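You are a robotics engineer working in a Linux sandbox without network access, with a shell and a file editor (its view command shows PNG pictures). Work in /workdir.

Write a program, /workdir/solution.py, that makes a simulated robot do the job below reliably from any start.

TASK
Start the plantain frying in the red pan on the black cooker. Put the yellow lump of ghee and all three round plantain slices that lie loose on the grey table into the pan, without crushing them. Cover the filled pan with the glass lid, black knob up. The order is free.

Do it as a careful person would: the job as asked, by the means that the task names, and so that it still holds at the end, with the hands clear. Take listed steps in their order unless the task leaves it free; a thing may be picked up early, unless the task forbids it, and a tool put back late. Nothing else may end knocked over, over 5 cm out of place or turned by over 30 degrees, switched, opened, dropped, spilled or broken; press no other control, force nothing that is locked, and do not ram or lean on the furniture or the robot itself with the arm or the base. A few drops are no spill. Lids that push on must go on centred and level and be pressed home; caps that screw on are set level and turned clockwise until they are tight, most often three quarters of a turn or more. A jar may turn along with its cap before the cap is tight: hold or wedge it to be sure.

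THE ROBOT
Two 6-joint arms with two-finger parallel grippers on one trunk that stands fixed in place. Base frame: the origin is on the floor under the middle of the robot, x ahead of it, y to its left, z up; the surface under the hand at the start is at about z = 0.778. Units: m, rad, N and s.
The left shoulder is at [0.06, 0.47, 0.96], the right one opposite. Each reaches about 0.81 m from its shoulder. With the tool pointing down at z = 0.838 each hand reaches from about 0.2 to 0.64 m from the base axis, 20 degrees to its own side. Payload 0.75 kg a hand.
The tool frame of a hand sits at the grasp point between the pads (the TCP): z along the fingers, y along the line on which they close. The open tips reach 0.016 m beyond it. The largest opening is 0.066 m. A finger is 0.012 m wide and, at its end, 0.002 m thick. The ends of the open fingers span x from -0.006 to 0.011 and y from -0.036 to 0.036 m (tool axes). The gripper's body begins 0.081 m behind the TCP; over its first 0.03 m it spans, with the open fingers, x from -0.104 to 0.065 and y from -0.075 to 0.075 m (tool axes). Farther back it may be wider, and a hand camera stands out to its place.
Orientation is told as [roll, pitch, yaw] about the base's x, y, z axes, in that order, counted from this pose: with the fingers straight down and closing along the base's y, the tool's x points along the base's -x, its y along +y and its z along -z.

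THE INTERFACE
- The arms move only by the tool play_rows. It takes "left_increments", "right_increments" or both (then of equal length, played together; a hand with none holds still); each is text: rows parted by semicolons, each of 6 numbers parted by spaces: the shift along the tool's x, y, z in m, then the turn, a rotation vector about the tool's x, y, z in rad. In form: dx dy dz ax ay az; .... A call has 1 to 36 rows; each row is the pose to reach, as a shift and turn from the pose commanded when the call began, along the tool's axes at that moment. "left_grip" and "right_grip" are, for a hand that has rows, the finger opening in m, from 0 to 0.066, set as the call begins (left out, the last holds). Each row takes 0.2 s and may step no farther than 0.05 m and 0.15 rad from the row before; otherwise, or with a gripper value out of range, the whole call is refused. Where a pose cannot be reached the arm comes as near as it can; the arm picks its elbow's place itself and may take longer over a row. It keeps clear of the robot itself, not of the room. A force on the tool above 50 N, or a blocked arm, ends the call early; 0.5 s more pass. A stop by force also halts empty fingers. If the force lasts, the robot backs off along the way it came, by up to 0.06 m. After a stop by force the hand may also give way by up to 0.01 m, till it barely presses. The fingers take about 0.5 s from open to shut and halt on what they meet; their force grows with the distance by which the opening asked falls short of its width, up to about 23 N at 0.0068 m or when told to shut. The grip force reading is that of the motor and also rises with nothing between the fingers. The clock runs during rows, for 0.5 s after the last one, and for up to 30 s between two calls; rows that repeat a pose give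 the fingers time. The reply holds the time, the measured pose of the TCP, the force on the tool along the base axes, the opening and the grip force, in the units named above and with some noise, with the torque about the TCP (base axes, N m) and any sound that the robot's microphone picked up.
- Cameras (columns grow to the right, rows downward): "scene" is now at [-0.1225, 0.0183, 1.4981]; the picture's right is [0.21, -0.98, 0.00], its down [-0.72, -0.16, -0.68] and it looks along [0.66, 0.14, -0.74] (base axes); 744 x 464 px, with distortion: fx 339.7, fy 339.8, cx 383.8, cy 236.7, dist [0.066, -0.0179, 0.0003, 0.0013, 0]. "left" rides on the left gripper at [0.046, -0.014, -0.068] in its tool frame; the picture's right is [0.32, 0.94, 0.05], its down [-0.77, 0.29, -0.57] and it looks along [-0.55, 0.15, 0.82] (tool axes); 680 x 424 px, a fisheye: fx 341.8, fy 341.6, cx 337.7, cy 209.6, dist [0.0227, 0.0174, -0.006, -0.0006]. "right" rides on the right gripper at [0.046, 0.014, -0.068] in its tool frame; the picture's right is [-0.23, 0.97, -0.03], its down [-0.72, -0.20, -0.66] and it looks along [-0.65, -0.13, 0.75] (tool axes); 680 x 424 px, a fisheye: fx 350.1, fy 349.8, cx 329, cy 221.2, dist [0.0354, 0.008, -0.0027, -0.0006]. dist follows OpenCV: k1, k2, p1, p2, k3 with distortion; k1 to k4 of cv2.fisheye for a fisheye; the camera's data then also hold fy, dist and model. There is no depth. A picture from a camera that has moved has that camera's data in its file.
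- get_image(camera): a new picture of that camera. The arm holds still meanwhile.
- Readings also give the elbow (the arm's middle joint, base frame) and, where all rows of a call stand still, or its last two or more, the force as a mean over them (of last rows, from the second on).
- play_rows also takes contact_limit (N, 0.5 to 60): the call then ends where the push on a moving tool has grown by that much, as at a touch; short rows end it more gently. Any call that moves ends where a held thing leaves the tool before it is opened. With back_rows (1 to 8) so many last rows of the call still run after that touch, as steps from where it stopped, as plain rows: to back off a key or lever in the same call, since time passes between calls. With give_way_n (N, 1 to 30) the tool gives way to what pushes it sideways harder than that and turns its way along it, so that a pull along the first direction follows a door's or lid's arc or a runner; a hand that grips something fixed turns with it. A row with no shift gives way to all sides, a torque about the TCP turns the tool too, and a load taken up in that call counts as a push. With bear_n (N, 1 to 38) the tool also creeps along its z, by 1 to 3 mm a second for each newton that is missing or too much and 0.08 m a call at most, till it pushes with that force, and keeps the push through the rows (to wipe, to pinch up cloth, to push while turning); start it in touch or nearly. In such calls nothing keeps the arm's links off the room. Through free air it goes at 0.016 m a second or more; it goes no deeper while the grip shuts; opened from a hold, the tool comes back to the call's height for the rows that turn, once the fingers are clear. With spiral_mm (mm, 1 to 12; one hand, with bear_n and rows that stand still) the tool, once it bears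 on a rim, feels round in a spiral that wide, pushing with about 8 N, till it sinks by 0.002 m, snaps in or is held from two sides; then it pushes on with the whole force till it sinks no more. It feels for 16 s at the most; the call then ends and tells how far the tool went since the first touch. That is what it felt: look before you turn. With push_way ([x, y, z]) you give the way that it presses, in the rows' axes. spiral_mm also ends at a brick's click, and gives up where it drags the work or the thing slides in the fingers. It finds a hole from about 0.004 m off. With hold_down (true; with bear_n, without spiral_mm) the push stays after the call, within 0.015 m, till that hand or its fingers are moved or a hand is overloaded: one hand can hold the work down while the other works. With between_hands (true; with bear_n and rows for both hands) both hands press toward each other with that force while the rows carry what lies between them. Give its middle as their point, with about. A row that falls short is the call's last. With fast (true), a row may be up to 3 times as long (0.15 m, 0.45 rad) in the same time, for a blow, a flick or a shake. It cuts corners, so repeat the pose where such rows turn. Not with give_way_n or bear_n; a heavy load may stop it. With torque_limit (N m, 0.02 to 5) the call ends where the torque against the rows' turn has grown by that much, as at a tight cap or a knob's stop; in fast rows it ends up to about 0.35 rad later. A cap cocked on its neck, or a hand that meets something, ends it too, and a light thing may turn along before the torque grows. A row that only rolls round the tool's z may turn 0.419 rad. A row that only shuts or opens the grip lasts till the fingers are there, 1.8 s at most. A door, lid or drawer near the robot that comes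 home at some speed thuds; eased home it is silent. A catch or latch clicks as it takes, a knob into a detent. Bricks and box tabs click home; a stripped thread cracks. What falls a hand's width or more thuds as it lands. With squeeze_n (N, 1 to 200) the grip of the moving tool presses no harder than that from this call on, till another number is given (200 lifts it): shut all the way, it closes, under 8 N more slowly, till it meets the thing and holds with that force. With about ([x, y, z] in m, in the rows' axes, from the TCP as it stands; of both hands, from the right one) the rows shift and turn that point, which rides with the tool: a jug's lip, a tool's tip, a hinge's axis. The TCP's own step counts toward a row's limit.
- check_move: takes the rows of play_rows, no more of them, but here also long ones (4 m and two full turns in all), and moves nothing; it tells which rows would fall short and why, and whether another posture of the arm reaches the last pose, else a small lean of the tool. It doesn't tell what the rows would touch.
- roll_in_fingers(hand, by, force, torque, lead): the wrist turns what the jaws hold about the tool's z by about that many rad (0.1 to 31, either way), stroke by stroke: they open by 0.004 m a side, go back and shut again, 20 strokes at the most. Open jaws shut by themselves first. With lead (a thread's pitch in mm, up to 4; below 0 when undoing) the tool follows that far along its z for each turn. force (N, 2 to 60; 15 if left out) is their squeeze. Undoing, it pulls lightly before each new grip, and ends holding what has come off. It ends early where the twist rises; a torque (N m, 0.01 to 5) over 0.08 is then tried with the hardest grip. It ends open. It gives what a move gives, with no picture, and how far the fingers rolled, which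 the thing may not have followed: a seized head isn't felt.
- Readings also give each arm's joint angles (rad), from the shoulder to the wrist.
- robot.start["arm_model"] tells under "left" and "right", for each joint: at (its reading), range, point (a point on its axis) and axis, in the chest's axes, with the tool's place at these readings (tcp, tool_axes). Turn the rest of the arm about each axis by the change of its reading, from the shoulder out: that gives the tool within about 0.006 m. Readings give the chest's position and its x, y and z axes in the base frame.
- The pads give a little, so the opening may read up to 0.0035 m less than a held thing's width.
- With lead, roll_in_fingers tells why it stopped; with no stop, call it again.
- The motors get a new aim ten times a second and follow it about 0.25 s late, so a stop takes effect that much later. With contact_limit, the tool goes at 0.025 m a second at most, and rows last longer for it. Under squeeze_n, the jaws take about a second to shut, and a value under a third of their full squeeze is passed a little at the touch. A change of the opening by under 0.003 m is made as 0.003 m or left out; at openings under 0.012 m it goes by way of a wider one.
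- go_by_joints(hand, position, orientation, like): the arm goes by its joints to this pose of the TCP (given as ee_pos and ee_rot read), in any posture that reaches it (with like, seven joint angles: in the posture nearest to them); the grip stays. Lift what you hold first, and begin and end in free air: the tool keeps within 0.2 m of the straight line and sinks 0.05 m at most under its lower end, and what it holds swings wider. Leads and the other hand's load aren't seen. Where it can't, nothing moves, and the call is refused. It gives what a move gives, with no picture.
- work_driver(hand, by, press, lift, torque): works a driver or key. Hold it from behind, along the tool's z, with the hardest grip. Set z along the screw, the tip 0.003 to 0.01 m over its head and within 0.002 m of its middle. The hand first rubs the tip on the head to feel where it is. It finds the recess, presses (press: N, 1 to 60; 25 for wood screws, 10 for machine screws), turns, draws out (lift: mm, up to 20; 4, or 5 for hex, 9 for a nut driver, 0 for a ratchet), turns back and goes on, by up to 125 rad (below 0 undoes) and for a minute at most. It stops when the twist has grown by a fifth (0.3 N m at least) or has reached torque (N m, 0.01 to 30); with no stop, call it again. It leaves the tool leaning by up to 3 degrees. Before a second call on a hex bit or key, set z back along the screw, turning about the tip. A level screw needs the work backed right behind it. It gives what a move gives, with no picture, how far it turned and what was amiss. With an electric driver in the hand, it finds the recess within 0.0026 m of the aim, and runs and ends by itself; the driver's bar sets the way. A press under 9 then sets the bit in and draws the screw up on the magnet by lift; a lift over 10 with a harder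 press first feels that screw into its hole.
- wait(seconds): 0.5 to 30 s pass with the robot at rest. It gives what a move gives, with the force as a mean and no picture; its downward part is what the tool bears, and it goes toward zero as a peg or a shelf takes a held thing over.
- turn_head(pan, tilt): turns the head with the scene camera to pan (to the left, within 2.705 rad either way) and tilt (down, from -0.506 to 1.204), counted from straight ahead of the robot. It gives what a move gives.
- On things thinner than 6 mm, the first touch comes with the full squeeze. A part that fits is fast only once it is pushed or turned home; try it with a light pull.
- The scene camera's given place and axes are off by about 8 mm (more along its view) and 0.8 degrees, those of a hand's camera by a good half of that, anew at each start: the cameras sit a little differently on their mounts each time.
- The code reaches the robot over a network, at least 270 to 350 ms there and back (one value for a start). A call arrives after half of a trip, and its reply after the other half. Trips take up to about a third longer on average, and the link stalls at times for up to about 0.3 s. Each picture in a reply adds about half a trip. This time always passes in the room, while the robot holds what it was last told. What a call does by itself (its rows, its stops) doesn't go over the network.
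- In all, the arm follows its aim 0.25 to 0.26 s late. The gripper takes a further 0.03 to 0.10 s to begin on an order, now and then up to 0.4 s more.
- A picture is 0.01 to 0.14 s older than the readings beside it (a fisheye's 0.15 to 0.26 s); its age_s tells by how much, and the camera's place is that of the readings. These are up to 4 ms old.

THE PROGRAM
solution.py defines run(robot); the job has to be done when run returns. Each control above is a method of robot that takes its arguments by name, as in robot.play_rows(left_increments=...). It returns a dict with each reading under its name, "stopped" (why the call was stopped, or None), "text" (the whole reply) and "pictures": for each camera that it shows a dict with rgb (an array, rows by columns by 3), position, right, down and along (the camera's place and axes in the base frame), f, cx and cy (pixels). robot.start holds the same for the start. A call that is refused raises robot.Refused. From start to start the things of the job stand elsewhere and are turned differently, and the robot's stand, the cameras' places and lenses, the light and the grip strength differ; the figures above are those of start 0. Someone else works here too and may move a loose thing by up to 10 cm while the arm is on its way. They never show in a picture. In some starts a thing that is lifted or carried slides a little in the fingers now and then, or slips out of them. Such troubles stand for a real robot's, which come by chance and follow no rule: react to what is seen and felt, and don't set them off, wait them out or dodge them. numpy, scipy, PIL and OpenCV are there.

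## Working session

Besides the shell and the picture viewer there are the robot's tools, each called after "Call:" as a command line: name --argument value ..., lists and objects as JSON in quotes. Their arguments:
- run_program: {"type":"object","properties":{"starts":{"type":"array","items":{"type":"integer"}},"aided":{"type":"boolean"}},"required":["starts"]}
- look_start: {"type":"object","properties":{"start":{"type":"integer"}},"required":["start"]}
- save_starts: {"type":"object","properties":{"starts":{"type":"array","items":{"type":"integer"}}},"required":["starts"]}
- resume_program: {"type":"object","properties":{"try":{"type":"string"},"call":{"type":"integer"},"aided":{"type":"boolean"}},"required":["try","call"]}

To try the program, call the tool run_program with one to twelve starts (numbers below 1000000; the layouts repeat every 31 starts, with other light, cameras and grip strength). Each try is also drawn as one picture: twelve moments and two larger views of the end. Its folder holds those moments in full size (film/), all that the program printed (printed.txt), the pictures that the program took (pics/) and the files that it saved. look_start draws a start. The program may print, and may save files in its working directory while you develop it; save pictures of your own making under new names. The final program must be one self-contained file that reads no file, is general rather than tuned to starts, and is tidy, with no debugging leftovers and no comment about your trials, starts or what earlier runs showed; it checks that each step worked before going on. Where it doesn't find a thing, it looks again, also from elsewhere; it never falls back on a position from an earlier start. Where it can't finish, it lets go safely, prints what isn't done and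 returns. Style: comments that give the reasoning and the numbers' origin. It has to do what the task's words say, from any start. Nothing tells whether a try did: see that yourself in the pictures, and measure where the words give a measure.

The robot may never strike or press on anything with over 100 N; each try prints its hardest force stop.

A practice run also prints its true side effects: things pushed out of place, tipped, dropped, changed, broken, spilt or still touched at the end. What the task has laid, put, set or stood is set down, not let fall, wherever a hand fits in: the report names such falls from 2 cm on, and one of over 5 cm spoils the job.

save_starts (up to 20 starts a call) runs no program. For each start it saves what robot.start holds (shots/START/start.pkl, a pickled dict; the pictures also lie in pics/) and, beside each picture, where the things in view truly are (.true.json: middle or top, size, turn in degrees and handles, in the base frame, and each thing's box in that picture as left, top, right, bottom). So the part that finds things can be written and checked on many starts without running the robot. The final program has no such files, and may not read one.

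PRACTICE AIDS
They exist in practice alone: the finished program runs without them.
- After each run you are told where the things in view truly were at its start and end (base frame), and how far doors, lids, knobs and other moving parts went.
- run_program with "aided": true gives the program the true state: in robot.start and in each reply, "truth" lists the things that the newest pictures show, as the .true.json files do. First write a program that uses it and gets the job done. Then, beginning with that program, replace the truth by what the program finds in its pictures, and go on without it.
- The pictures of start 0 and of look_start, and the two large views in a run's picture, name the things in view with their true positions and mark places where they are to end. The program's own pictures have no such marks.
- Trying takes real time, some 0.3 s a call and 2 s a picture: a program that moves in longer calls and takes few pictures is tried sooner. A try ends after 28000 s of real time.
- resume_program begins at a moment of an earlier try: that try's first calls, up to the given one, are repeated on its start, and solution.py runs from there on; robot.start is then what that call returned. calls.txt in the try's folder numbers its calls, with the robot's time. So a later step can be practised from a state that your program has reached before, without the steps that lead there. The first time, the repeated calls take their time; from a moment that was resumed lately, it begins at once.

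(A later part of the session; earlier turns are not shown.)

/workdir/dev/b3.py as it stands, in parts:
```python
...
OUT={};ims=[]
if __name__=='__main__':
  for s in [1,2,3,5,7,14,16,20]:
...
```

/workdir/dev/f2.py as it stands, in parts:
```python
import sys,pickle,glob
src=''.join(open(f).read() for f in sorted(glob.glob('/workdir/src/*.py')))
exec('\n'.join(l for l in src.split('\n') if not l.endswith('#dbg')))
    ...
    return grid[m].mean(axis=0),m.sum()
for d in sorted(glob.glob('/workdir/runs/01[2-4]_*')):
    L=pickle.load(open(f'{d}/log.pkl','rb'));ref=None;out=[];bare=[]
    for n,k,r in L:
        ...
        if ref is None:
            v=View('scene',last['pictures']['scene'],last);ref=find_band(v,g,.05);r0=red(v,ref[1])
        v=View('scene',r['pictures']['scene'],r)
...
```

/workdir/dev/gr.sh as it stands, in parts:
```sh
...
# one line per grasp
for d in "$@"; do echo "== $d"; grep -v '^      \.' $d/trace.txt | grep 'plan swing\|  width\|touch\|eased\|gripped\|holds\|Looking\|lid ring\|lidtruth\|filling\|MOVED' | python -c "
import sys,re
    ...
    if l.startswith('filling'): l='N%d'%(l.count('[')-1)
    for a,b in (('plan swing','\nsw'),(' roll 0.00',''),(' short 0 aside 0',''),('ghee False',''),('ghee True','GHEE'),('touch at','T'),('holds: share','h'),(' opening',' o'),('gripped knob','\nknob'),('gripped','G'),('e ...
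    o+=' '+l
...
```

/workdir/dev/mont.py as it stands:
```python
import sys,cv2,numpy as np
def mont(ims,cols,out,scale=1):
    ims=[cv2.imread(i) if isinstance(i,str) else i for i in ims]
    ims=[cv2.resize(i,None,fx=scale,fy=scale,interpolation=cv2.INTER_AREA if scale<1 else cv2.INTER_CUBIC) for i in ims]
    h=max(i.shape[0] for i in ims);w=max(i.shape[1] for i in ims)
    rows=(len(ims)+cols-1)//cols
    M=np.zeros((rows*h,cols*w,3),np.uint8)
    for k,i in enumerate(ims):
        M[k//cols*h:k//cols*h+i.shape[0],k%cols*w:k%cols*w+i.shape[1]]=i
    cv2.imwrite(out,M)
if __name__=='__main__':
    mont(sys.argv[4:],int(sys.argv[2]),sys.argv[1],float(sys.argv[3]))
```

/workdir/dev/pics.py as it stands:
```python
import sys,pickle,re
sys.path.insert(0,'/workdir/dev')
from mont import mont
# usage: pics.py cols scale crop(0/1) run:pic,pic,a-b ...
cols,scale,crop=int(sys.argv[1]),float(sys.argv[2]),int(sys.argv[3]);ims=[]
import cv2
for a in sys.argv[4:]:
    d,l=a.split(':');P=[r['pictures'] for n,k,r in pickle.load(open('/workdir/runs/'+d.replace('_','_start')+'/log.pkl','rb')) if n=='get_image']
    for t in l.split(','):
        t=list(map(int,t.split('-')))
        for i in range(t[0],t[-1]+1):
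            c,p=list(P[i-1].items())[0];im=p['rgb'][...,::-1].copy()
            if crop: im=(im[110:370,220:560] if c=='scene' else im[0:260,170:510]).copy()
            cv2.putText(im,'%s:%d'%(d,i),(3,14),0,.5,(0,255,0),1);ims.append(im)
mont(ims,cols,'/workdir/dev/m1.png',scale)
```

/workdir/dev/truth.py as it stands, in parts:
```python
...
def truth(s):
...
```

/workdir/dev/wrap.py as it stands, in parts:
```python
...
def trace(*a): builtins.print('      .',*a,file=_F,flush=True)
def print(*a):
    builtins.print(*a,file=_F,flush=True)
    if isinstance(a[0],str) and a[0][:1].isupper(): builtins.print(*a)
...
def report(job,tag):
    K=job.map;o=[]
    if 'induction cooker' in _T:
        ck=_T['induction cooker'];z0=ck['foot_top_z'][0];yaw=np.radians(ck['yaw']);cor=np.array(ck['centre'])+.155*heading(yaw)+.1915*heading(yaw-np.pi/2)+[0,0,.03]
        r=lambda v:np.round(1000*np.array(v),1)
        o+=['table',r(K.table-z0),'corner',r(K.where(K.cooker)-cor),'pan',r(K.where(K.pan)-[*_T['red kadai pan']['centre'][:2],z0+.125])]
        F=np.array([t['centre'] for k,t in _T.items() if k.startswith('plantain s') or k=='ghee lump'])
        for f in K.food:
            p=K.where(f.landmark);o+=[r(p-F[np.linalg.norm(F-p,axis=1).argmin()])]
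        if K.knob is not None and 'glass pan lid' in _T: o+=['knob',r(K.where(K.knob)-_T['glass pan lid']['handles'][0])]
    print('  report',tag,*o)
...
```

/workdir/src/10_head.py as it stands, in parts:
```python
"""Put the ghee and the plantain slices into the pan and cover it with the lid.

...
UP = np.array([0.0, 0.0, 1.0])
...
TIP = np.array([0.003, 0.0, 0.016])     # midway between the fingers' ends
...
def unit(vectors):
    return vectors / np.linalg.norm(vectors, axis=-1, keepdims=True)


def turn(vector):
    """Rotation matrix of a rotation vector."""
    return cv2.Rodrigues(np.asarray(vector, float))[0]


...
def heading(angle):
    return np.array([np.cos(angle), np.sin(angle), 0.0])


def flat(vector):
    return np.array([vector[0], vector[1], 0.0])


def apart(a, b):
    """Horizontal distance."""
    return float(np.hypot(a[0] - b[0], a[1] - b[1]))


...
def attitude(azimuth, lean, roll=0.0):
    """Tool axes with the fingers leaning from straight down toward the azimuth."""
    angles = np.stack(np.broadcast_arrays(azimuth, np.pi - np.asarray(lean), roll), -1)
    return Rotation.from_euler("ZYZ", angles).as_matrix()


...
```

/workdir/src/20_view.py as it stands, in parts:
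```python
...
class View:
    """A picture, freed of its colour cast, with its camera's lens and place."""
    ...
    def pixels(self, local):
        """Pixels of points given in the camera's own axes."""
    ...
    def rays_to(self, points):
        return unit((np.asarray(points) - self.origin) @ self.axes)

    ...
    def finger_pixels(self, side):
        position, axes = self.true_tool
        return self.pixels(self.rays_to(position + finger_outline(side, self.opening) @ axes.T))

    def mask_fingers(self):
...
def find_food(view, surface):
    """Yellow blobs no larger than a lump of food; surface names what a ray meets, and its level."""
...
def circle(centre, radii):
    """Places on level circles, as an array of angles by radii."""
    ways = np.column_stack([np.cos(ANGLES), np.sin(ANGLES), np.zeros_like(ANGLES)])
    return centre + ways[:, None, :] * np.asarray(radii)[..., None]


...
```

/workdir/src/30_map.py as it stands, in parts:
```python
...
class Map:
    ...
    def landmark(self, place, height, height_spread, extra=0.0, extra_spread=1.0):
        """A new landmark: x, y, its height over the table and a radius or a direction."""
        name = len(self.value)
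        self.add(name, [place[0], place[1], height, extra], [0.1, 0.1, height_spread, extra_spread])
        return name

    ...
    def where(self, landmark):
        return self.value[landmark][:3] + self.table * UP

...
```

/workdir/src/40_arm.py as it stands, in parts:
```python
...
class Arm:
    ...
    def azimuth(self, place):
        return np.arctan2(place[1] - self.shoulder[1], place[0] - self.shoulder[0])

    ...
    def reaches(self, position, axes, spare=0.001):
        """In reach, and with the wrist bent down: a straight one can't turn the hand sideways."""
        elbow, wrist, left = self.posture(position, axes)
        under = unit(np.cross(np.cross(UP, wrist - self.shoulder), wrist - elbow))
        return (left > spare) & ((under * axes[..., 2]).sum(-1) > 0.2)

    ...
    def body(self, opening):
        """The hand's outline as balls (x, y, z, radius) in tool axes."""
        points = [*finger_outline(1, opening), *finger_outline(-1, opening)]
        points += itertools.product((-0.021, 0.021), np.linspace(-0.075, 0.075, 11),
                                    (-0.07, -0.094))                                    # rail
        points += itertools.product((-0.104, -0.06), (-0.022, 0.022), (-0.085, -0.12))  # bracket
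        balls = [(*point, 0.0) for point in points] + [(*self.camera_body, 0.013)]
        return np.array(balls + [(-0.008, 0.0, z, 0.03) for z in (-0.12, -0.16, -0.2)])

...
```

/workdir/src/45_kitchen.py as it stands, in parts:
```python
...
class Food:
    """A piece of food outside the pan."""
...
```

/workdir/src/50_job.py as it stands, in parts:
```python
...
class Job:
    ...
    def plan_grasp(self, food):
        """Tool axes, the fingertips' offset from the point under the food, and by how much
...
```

View /workdir/dev/m1.png

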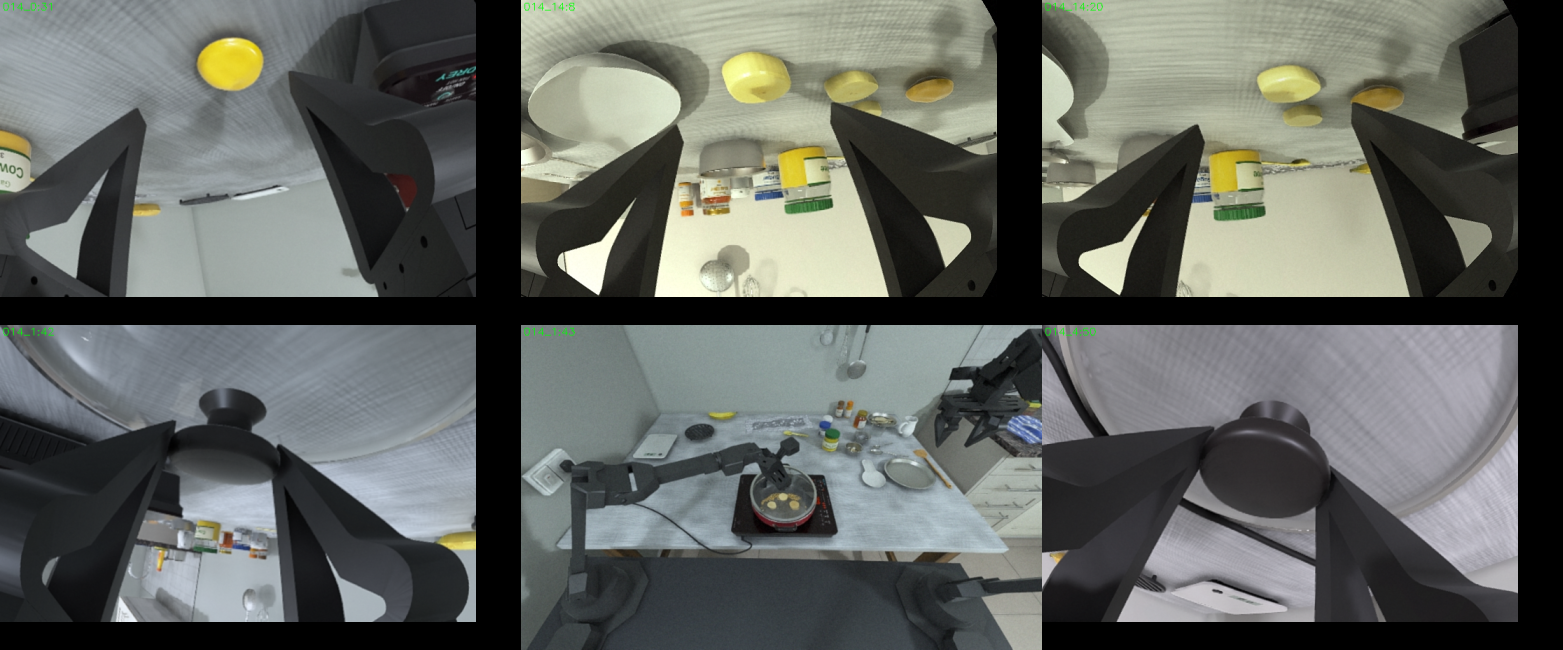

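```bash
cd /workdir
cat > dev/f3.py <<'E'
import sys,pickle,glob,re
sys.path.insert(0,'/workdir/dev')
from mont import mont
src=''.join(open(f).read() for f in sorted(glob.glob('/workdir/src/*.py')))
exec('\n'.join(l for l in src.split('\n') if not l.endswith('#dbg')))
ims=[]
for d in sys.argv[1:]:
    d='/workdir/runs/'+d.replace('_','_start');t=open(d+'/trace.txt').read()
    m=np.array([float(x) for x in re.findall(r'^tips.*\} \[(.*)\]',t,re.M)[-1].split()])/1000
    g=re.search(r'gripped knob.*\[(.*)\]\n  \[pic \d+ call (\d+)',t);seat=np.array([float(x) for x in g.group(1).split()])+TIP;c=int(g.group(2))
    L=pickle.load(open(d+'/log.pkl','rb'));v=View('left',L[c][2]['pictures']['left'],L[c-1][2]);p,A=v.tool
    v.origin=v.origin+A@m[3:];v.axes=v.axes@turn(m[:3]);v.true_tool=v.tool
    im=cv2.resize((255*(L[c][2]['pictures']['left']['rgb'][...,::-1]/255.)**.5).astype(np.uint8),None,fx=2,fy=2)
    for s in(1,-1):
        P=2*v.finger_pixels(s)
        cv2.polylines(im,[np.int32(np.vstack([P[1::4][::-1],P[3::4]]))],False,(0,255,0))
    cv2.polylines(im,[np.int32(2*v.pixels(v.rays_to(circle(p+A@seat,[.0205])[:,0])))],True,(0,0,255))
    ims.append(im[100:520,380:900].copy())
mont(ims,3,'/workdir/dev/m1.png',.9)
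E
python dev/f3.py 013_1 014_1 014_4 014_2 013_7 014_6
```

```text
(no output)
```

View /workdir/dev/m1.png

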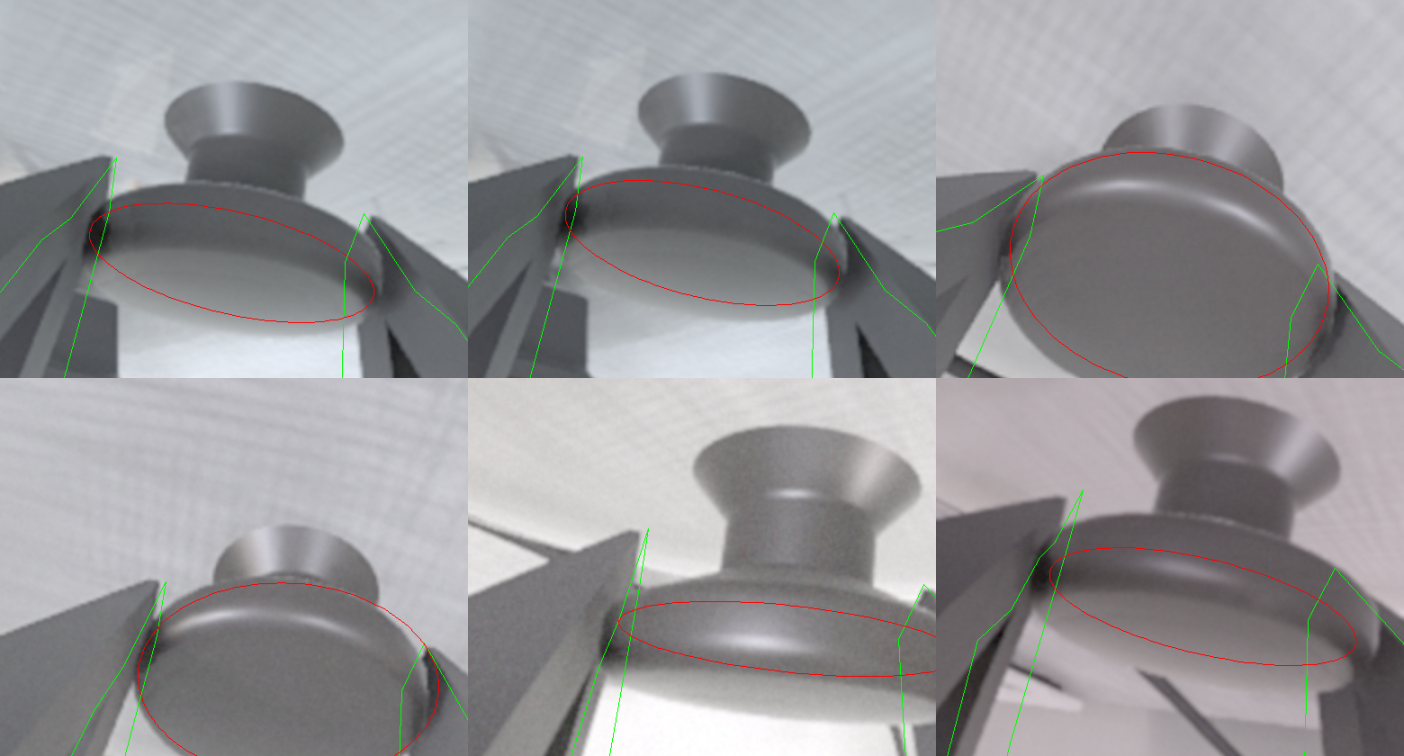

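```bash
cd /workdir && cat > dev/f4.py <<'E'
import sys,pickle,glob,re
src=''.join(open(f).read() for f in sorted(glob.glob('/workdir/src/*.py')))
exec('\n'.join(l for l in src.split('\n') if not l.endswith('#dbg')))
np.set_printoptions(precision=3,suppress=True)
for a in sys.argv[1:]:
    d,c=a.split(':');c=int(c);L=pickle.load(open('/workdir/runs/'+d.replace('_','_start')+'/log.pkl','rb'))
    v=View('right',L[c][2]['pictures']['right'],L[c-1][2]);v.true_tool=v.tool;v.mask_fingers()
    T=[t for t in L[0][2]['truth'] if t['name'] in('ghee lump','plantain slice')];z=T[0]['centre'][2]-.008
    print(a,[t['centre'] for t in T])
    for b in find_food(v,lambda v,r:('table',z)): print('  ',b.centre,'%.3f %.3f y%.2f st %.2f'%(b.short,b.long,b.yellow,b.steepness),b.whole)
E
python dev/f4.py 014_0:127 014_14:25 014_14:82; grep -B3 -A1 'no longer' runs/014_start0/trace.txt | cut -c1-200; grep 'report' runs/014_start0/trace.txt | sed 's/  */ /g' | head -6;  grep 'report' runs/014_start14/trace.txt | sed 's/  */ /g' | head -4
```

```text
014_0:127 [[0.621, -0.208, 0.786], [0.618, -0.288, 0.783], [0.593, -0.358, 0.784], [0.676, -0.249, 0.783]]
   [ 0.629 -0.202  0.784] 0.040 0.059 y0.82 st 0.56 True
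   [ 0.982 -0.211  0.784] 0.034 0.091 y0.18 st 0.21 False
014_14:25 [[0.713, -0.159, 0.789], [0.72, -0.239, 0.785], [0.703, -0.311, 0.787], [0.773, -0.193, 0.786]]
   [ 0.72  -0.303  0.787] 0.043 0.074 y0.44 st 0.45 True
   [ 0.739 -0.127  0.787] 0.048 0.079 y0.58 st 0.26 True
   [ 0.735 -0.225  0.787] 0.042 0.069 y0.39 st 0.35 False
   [ 0.784 -0.175  0.787] 0.023 0.073 y0.38 st 0.27 False
014_14:82 [[0.713, -0.159, 0.789], [0.72, -0.239, 0.785], [0.703, -0.311, 0.787], [0.773, -0.193, 0.786]]
   [ 0.726 -0.233  0.787] 0.040 0.061 y0.36 st 0.41 True
   [ 0.783 -0.187  0.787] 0.038 0.072 y0.36 st 0.29 True
   [ 0.724 -0.145  0.787] 0.038 0.067 y0.60 st 0.30 False
      . 190.0 r 7 cmd [ 0.6221 -0.2517  0.8481] err [-1.3 -1.1 -5.3] [-0.5  0.7 -0. ] b 2.7 w 0.0658 0.1 q [0.204, 0.822, 0.0, 1.136, 0.648, 0.967, -1.424] None
  [pic 31 call 127 right]
  food shift [0. 0. 0.] matched 0 of 1
Looking again: a piece of food is no longer where it was.
      . 192.9 r 7 cmd [ 0.6319 -0.2496  0.9378] err [ -4.3  -1.4 -36.3] [-1.1  3.5  0.2] b -3.9 w 0.0658 0.0 q [0.204, 0.719, 0.0, 1.145, 0.649, 0.967, -1.431] None
 report survey table -2.7 corner [ 5.2 -1.2 -3. ] pan [ 9.2 2. -3.9] [ 8.3 -2.6 -4.2] [ 8.1 -2. -2. ] [ 7.7 -3.6 -2.1] [ 7.6 -2.7 -1.8]
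 report hover table -1.9 corner [ 4.6 -2.4 -2.2] pan [ 8.6 1.7 -2.9] [ 8.2 -4.2 -3.7] [ 7.8 -3.4 -1.2] [ 7.4 -5.3 -1.3] [ 7.2 -4.5 -0.8]
 report hover table 7.2 corner [-0.7 -2.6 6.3] pan [ 4.1 -1.6 5.1] [ 1.5 -6.1 5.7] [ 1.5 -4.5 7.7] [ 0.2 -6.5 7.8]
 report hover table 5.3 corner [-0.9 -3.1 4.5] pan [ 3.5 -1.7 3.8] [ 1.5 -6.1 3.9] [ 0.5 -6.7 6.1]
 report survey table 3.9 corner [-1.4 -3.3 3. ] pan [ 3. -1.8 2.4] [ 1.1 -5.5 2.3]
 report hover table 2.4 corner [-2.4 -3. 1.6] pan [ 2.1 -1.9 1.1] [-0.4 -3.3 1.8]
 report survey table 11.2 corner [-3. 6.3 10.8] pan [ 1.8 4.5 10.5] [-1.4 4.1 8.8] [-0.6 6.4 11.5] [-3.8 4.6 11.1] [ 1.8 7.1 11.1]
 report survey table 19.9 corner [-8.2 6.6 19.6] pan [-1.9 3.1 18.6] [-7.2 3.3 17.5] [-5.9 6.7 20.1] [-10.3 4.1 20.1] [-2.7 7.9 19.2]
 report hover table 23.8 corner [-12. 5.1 23.4] pan [-5. 1.3 22.3] [-11. 0.5 21.4] [-9.6 4.6 24. ] [-14.6 1.5 24. ] [-6.2 5.8 23.7]
 report survey table 20.2 corner [-7.5 3.4 19.5] pan [-2.5 1.3 20.1] [-6.2 1.7 17.9] [-5.4 4.4 20.7] [-9.3 2. 20.7]
```

```bash
cd /workdir && for s in 4 5 16; do grep -B8 -A6 'row 6' runs/014_start$s/trace.txt | grep -o 'pic [0-9]*' | tr '\n' ' '; echo; done; grep -B4 -A3 'Looking.*row 6' runs/014_start4/trace.txt | sed 's/  */ /g' | cut -c1-150; grep -B3 -A3 'Looking.*row 1' runs/014_start5/trace.txt | sed 's/  */ /g' | cut -c1-150
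```

```text
pic 27 pic 28 pic 29 
pic 29 pic 30 pic 31 
pic 33 pic 34 pic 35 
 . 171.6 r 1 cmd [ 0.7137 -0.2203 0.8185] err [ -5.5 -2.2 -24. ] [-0.7 2. -0.1] b -0.3 w 0.0324 1.2 q [0.36, 1.147, 0.0, 0.637, 0.028, 0.819, -0.014] 
 gripped [0.0024 0.0001 0.0022] opening 0.0324 b -0.3
 [pic 28 call 112 right]
 . 175.4 r 6 cmd [ 0.7188 -0.2184 0.8487] err [ -8.8 -4.3 -44.4] [-1.6 3.5 -0.1] b -1.0 w 0.0262 3.0 q [0.36, 1.131, 0.0, 0.637, 0.021, 0.822, -0.012]
Looking again: the right arm halted: stopped in row 6 (right hand): the held thing left the tool; the commanded pose is now the measured one.
 . 177.5 r 6 cmd [ 0.7157 -0.2206 0.8344] err [ -3.9 -1. -20.5] [-0.4 1.7 -0.2] b -4.6 w 0.0265 2.6 q [0.36, 1.119, 0.0, 0.635, 0.024, 0.826, -0.012] 
 [pic 29 call 115 right]
 holds: share 1.00 opening 0.0265
 holds: share 1.00 opening 0.0338
 . 63.5 r 7 cmd [ 0.6514 -0.355 0.9346] err [ -4.2 -1.5 -34.6] [-0.7 3.6 0.1] b -4.1 w 0.0307 4.8 q [0.194, 0.621, 0.0, 1.255, -0.014, 0.805, -0.047] 
 . 65.0 r 5 cmd [ 0.6478 -0.3568 1.0215] err [ -1.7 0.4 -116.6] [0.1 0.2 0.2] b -0.0 w 0.0316 2.6 q [0.194, 0.613, 0.0, 1.253, -0.009, 0.815, -0.049] 
Looking again: the right arm halted: stopped in row 1 (right hand): the held thing left the tool; the commanded pose is now the measured one.
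 . 67.2 r 7 cmd [ 0.6467 -0.3567 1.0215] err [ 0.2 0.8 -21.7] [-0.4 1.9 0.2] b -4.1 w 0.0317 2.1 q [0.194, 0.585, 0.0, 0.972, -0.009, 1.159, -0.052] N
 easiest cost -0.77 room 0.0189
 lay at [-0.022 -0.0381 0. ] swing 0.00 lean 0.10 tilt 0.17
```

```bash
cd /workdir && python dev/pics.py 6 0.7 1 014_4:27-29,31 014_5:12,15 014_5:29-31,33 014_16:24,25 014_16:33-35,37 014_1:28,29
```

```text
(no output)
```

View /workdir/dev/m1.png

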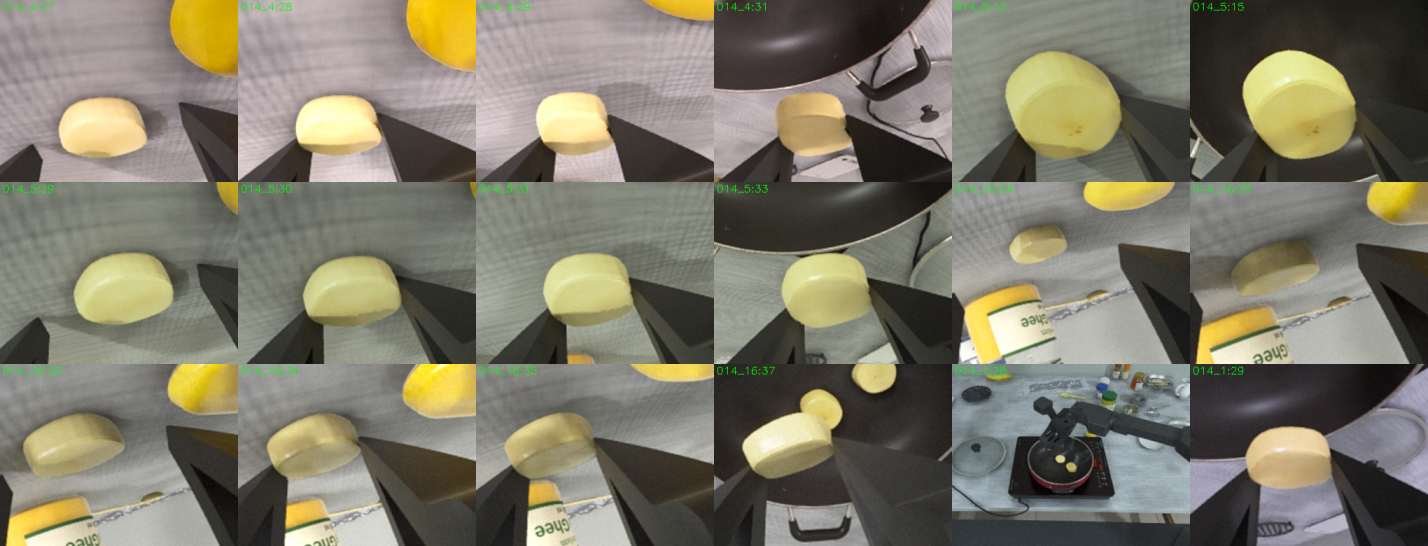

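```bash
cd /workdir
cat dev/c1.py; cat dev/truth.py
```

```text
import sys,glob,pickle,time,os,types
sys.path.insert(0,'/workdir/dev')
from truth import truth
for f in sorted(glob.glob('src/[1-4]*.py')): exec(open(f).read())
np.set_printoptions(precision=3,suppress=True,linewidth=200)
print(abs(attitude(.3,.5,.2)-turn([0,0,.3])@turn([0,-.5,0])@DOWN@turn([0,0,.2])).max())
G=np.array([(a,t,r) for a in range(-10,101,3) for t in range(0,60,2) for r in range(-20,21,4)]);RR=attitude(*np.radians(G).T)
keep=abs(RR[:,2,1])<.12;G=G[keep];RR=RR[keep]
for s in range(31):
    st=pickle.load(open(f'shots/{s}/start.pkl','rb'));job=types.SimpleNamespace(reading=st);A=Arm(job,'right');Lf=Arm(job,'left')
    T=truth(s);c=T['induction cooker'];z0=c['foot_top_z'][0];Rc=turn([0,0,np.radians(c['yaw'])]);g=T['ghee lump']
    print('%2d r %.3f (L %.3f) panyaw %4d'%(s,apart(g['centre'],A.shoulder),apart(g['centre'],Lf.shoulder),T['red kadai pan']['yaw']),end=' ')
    for off in (0.003,-.004,-.010,-.016):
        tip=np.array([*g['centre'][:2],z0+.008]);H=A.body(.058)
        p=tip-RR@TIP
        p[:,:2]+=off*np.c_[np.cos(np.radians(G[:,0])),np.sin(np.radians(G[:,0]))]
        ok=A.reaches(p,RR,.003)
        X=np.einsum('nij,kj->nki',RR,H[:,:3])+p[:,None]
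        q=abs((X-c['centre'])@Rc)-np.array(c['size'])/2
        d=np.linalg.norm(q.clip(0),axis=2)+q.max(2).clip(None,0)-H[:,3]
        d=np.minimum(d,(X[...,2]-z0-H[:,3])+(H[:,2]>-.04)).min(1)
        d[~ok]=-1;i=d.argmax()
        print('%-14s'%G[i],'%5d'%(1000*d[i]),end=' | ')
    print()
import json,numpy as np
def truth(s):
    T={}
    for c in ['scene','right','left']:
        for t in json.load(open(f'/workdir/shots/{s}/pics/000_{c}.true.json'))['things']:
            T[(t['name'],tuple(t['centre']))]=t
    o={'slices':[]}
    for (n,c),t in sorted(T.items()):
        if n=='plantain slice': o['slices'].append(t)
        else: o[n]=t
    return o
```

```bash
cd /workdir && sed -i 's/(-0.07, -0.094))   /(-0.081, -0.1))    /' src/40_arm.py && cat > dev/g1.py <<'E'
import sys,glob,pickle,time,os,types
sys.path.insert(0,'/workdir/dev')
from truth import truth
import builtins
OUT=[]
def print(*a): OUT.append(' '.join(map(str,a)))
exec(''.join(open(f).read() for f in sorted(glob.glob('/workdir/src/*.py'))))
def make(s):
    st=pickle.load(open(f'/workdir/shots/{s}/start.pkl','rb'));job=Job(types.SimpleNamespace(start=st));K=job.map
    T=truth(s);ck=T['induction cooker'];z0=ck['foot_top_z'][0];yaw=np.radians(ck['yaw']);K.value['table'][0]=z0
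    K.cooker=K.landmark(np.array(ck['centre'])+.155*heading(yaw)+.1915*heading(yaw-np.pi/2),.06,1,yaw)
    K.pan=K.landmark(T['red kadai pan']['centre'],.125,1,.118)
    for t in sorted(T['slices'],key=lambda t:apart(t['centre'],job.right.shoulder))+[T['ghee lump']]:
        c=np.array(t['centre']);g=t['name']=='ghee lump';o=circle(c,[.02])[:,0]
        f=Food(K.landmark(c,.006,1),types.SimpleNamespace(support='table',outline=o));f.yellows=[.7 if g else .3];K.food.append(f)
    return job,T
if __name__=='__main__':
  for s in list(map(int,sys.argv[1:])) or range(31):
    job,T=make(s);o='%2d'%s
    for i,f in enumerate(list(job.map.food)):
        OUT.clear()
        if i>1 or len(sys.argv)>1:
            try: job.plan_grasp(f)
            except Trouble as e: OUT.append(str(e))
            o+=' | r %.3f '%apart(job.map.where(f.landmark),job.right.shoulder)+' '.join(' '.join(OUT).split()).replace('easiest ','').replace('plan ','').split(' width')[0]
        job.map.food.remove(f)
    builtins.print(o.replace(' short 0.000','').replace(' aside 0.000','').replace(' roll 0.00',''))
E
python dev/g1.py | awk 'length>0' | sort -k4 -n | tail -14; python dev/g1.py 19; python - <<'E'
import sys;sys.path.insert(0,'/workdir/dev')
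from truth import truth
T=truth(19)
for k,t in T.items():
    for t in (t if k=='slices' else [t]):
        if 'key' not in k and t['centre'][0]<1.05 and abs(t['centre'][1])<.6: print(k,t['centre'],t.get('size'),t.get('yaw'))
E
```

```text
12 | r 0.698 cost 1.23 room 0.0178 swing -0.00 lean 0.60 | r 0.659 cost 2.48 room 0.0129 swing 0.90 lean 0.74
26 | r 0.698 cost 1.23 room 0.0178 swing -0.00 lean 0.60 | r 0.659 cost 2.39 room 0.0151 swing 0.96 lean 0.70
17 | r 0.703 cost 1.31 room 0.0178 swing -0.00 lean 0.60 | r 0.667 cost 2.51 room 0.0136 swing 0.90 lean 0.74
13 | r 0.706 cost 1.35 room 0.0178 swing -0.00 lean 0.60 | r 0.662 cost 2.94 room 0.0114 swing 0.96 lean 0.81
18 | r 0.713 cost 1.50 room 0.0162 swing -0.00 lean 0.63 | r 0.676 cost 2.88 room 0.0110 swing 0.84 lean 0.81
23 | r 0.716 cost 1.48 room 0.0186 swing -0.24 lean 0.77 | r 0.673 cost 3.86 room 0.0091 swing 0.90 lean 0.84 short 0.004
 6 | r 0.719 cost 1.69 room 0.0146 swing -0.00 lean 0.67 | r 0.683 cost 3.40 room 0.0112 swing 0.78 lean 0.84 aside -0.005
 8 | r 0.723 cost 1.77 room 0.0188 swing -0.00 lean 0.74 roll 0.07 | r 0.694 cost 2.68 room 0.0119 swing 0.72 lean 0.84
28 | r 0.727 cost 1.84 room 0.0188 swing -0.00 lean 0.74 roll 0.07 | r 0.686 cost 4.85 room 0.0085 swing 0.78 lean 0.81 roll -0.14 aside -0.005
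21 | r 0.733 cost 1.93 room 0.0188 swing -0.00 lean 0.74 roll 0.07 | r 0.702 cost 3.55 room 0.0103 swing 0.66 lean 0.88 aside -0.005
 3 | r 0.734 cost 1.98 room 0.0173 swing -0.00 lean 0.77 roll 0.07 | r 0.710 cost 3.67 room 0.0088 swing 0.60 lean 0.88 short 0.004
16 | r 0.753 cost 3.53 room 0.0128 swing -0.00 lean 0.91 roll 0.14 short 0.004 | r 0.717 cost 5.29 room 0.0000 the hand has no room at [ 0.66 -0.07 0.78]
14 | r 0.765 cost 5.54 room 0.0123 swing -0.00 lean 0.88 roll 0.14 short 0.020 | r 0.723 cost 5.48 room 0.0000 the hand has no room at [ 0.72 -0.16 0.78]
19 | r 0.866 [ 0.86 -0.14 0.78] is out of the right arm's reach | r 0.825 [ 0.8 -0.11 0.78] is out of the right arm's reach
19 | r 0.762 cost 4.61 room 0.0123 swing -0.00 lean 0.84 short 0.020 | r 0.800 [ 0.8 -0.19 0.78] is out of the right arm's reach | r 0.866 [ 0.86 -0.14 0.78] is out of the right arm's reach | r 0.825 [ 0.8 -0.11 0.78] is out of the right arm's reach
slices [0.792, -0.259, 0.785] None None
slices [0.808, -0.186, 0.783] None None
slices [0.861, -0.14, 0.783] None None
ghee lump [0.801, -0.107, 0.787] None None
glass pan lid [0.484, 0.447, 0.809] [0.248, 0.248, 0.061] -80.0
induction cooker [0.566, 0.033, 0.808] [0.31, 0.383, 0.06] 5.0
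red kadai pan [0.57, 0.015, 0.884] [0.326, 0.242, 0.092] -120.0
```

```bash
cd /workdir && cat > dev/g2.py <<'E'
from g1 import *
np.set_printoptions(precision=2,suppress=True,linewidth=200)
for s in (14,16,28):
    job,T=make(s);A=job.right;c=T['induction cooker'];z0=c['foot_top_z'][0];Rc=turn([0,0,np.radians(c['yaw'])]);g=np.array(T['ghee lump']['centre'])
    G=np.array([(a,t,r) for a in np.arange(-.9,1.3,.05) for t in np.arange(.4,1.1,.02) for r in np.arange(-.3,.31,.1)]);RR=attitude(G[:,0]+A.azimuth(g),G[:,1],G[:,2]);H=A.body(.056)
    for short,aside,up in ((0,0,0),(0,-.008,0),(.008,-.008,0),(.014,-.008,0),(.02,-.008,0),(0.004,-.03,.01),(0.012,0,.01)):
        across=unit(RR[:,:,1]*[1,1,0]);h=.005*abs(RR[:,2,0])+.028*abs(RR[:,2,1])+up
        tip=flat(g)+z0*UP+(0.008*np.sin(G[:,1])-.002-short)[:,None]*np.cross(across,UP)+aside*across+h[:,None]*UP
        p=tip-RR@TIP;ok=A.reaches(p,RR,.002)
        X=np.einsum('nij,kj->nki',RR,H[:,:3])+p[:,None]
        q=abs((X-c['centre'])@Rc)-np.array(c['size'])/2
        side=np.linalg.norm((q[...,:2]+.015).clip(0),axis=2)+(q[...,:2]+.015).max(2).clip(None,0)-.015
        d=np.hypot(side.clip(0),q[...,2].clip(0))+np.maximum(side,q[...,2]).clip(None,0)-H[:,3]
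        D=np.minimum(d,(X[...,2]-z0-H[:,3])+(H[:,2]>-.04));d=D.min(1);d[~ok]=-1;i=d.argmax()
        builtins.print(s,short,aside,up,G[i],'room %.1f'%(1000*d[i]),[((1000*H[j,:3]).round().tolist(),round(1000*D[i,j])) for j in D[i].argsort()[:3]])
E
cd dev && python g2.py
```

```text
14 0 0 0 [ 0.55  1.   -0.3 ] room -3.4 [([23.0, 52.0, -38.0], -3), ([-28.0, 53.0, -48.0], -3), ([28.0, 53.0, -48.0], -2)]
14 0 -0.008 0 [ 0.5  1.  -0.3] room 1.0 [([28.0, 53.0, -48.0], 1), ([-28.0, 53.0, -48.0], 2), ([56.0, 8.0, -74.0], 2)]
14 0.008 -0.008 0 [ 0.5   0.84 -0.3 ] room 1.8 [([23.0, 52.0, -38.0], 2), ([-28.0, 53.0, -48.0], 4), ([28.0, 53.0, -48.0], 5)]
14 0.014 -0.008 0 [ 0.5  0.8 -0.3] room 3.6 [([23.0, 52.0, -38.0], 4), ([-28.0, 53.0, -48.0], 4), ([-23.0, 52.0, -38.0], 6)]
14 0.02 -0.008 0 [ 0.6  0.9 -0.1] room 5.1 [([-23.0, 52.0, -38.0], 5), ([-28.0, 53.0, -48.0], 6), ([23.0, 52.0, -38.0], 6)]
14 0.004 -0.03 0.01 [ 0.45  1.02 -0.3 ] room 10.2 [([56.0, 8.0, -74.0], 10), ([-21.0, 54.0, -68.0], 12), ([-21.0, 75.0, -81.0], 13)]
14 0.012 0 0.01 [ 0.6   0.84 -0.3 ] room 2.8 [([-23.0, 52.0, -38.0], 3), ([23.0, 52.0, -38.0], 4), ([20.0, 48.0, -26.0], 4)]
16 0 0 0 [ 0.55  0.84 -0.3 ] room 1.0 [([-23.0, 52.0, -38.0], 1), ([-28.0, 53.0, -48.0], 3), ([23.0, 52.0, -38.0], 3)]
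16 0 -0.008 0 [ 0.45  0.8  -0.3 ] room 4.9 [([23.0, 52.0, -38.0], 5), ([28.0, 53.0, -48.0], 6), ([-28.0, 53.0, -48.0], 7)]
16 0.008 -0.008 0 [ 0.55  0.92 -0.1 ] room 6.6 [([23.0, 52.0, -38.0], 7), ([55.0, 16.0, -77.0], 7), ([-28.0, 53.0, -48.0], 8)]
16 0.014 -0.008 0 [ 0.55  0.82 -0.1 ] room 8.9 [([23.0, 52.0, -38.0], 9), ([-23.0, 52.0, -38.0], 9), ([20.0, 48.0, -26.0], 10)]
16 0.02 -0.008 0 [0.6  0.82 0.  ] room 9.8 [([-23.0, 52.0, -38.0], 10), ([20.0, 48.0, -26.0], 11), ([23.0, 52.0, -38.0], 12)]
16 0.004 -0.03 0.01 [ 0.4   0.92 -0.3 ] room 19.5 [([-21.0, 54.0, -68.0], 20), ([-21.0, 75.0, -81.0], 20), ([21.0, 75.0, -81.0], 20)]
16 0.012 0 0.01 [ 0.65  0.88 -0.1 ] room 6.7 [([-23.0, 52.0, -38.0], 7), ([20.0, 48.0, -26.0], 7), ([-18.0, 48.0, -26.0], 9)]
28 0 0 0 [ 0.8   0.76 -0.2 ] room 5.9 [([-23.0, 52.0, -38.0], 6), ([23.0, 52.0, -38.0], 8), ([-28.0, 53.0, -48.0], 8)]
28 0 -0.008 0 [ 0.75  0.78 -0.2 ] room 11.8 [([23.0, 52.0, -38.0], 12), ([-28.0, 53.0, -48.0], 12), ([-23.0, 52.0, -38.0], 13)]
28 0.008 -0.008 0 [ 0.8   0.82 -0.1 ] room 13.0 [([-28.0, 53.0, -48.0], 13), ([-23.0, 52.0, -38.0], 13), ([23.0, 52.0, -38.0], 15)]
28 0.014 -0.008 0 [0.8 0.8 0. ] room 14.0 [([23.0, 52.0, -38.0], 14), ([20.0, 48.0, -26.0], 14), ([-23.0, 52.0, -38.0], 14)]
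28 0.02 -0.008 0 [0.85 0.84 0.1 ] room 15.6 [([-23.0, 52.0, -38.0], 16), ([20.0, 48.0, -26.0], 16), ([57.0, 15.0, -78.0], 16)]
28 0.004 -0.03 0.01 [ 0.65  0.82 -0.3 ] room 26.3 [([-21.0, 75.0, -81.0], 26), ([21.0, 75.0, -81.0], 27), ([-21.0, 54.0, -68.0], 28)]
28 0.012 0 0.01 [ 0.85  0.74 -0.1 ] room 11.0 [([-23.0, 52.0, -38.0], 11), ([20.0, 48.0, -26.0], 12), ([-18.0, 48.0, -26.0], 12)]
```

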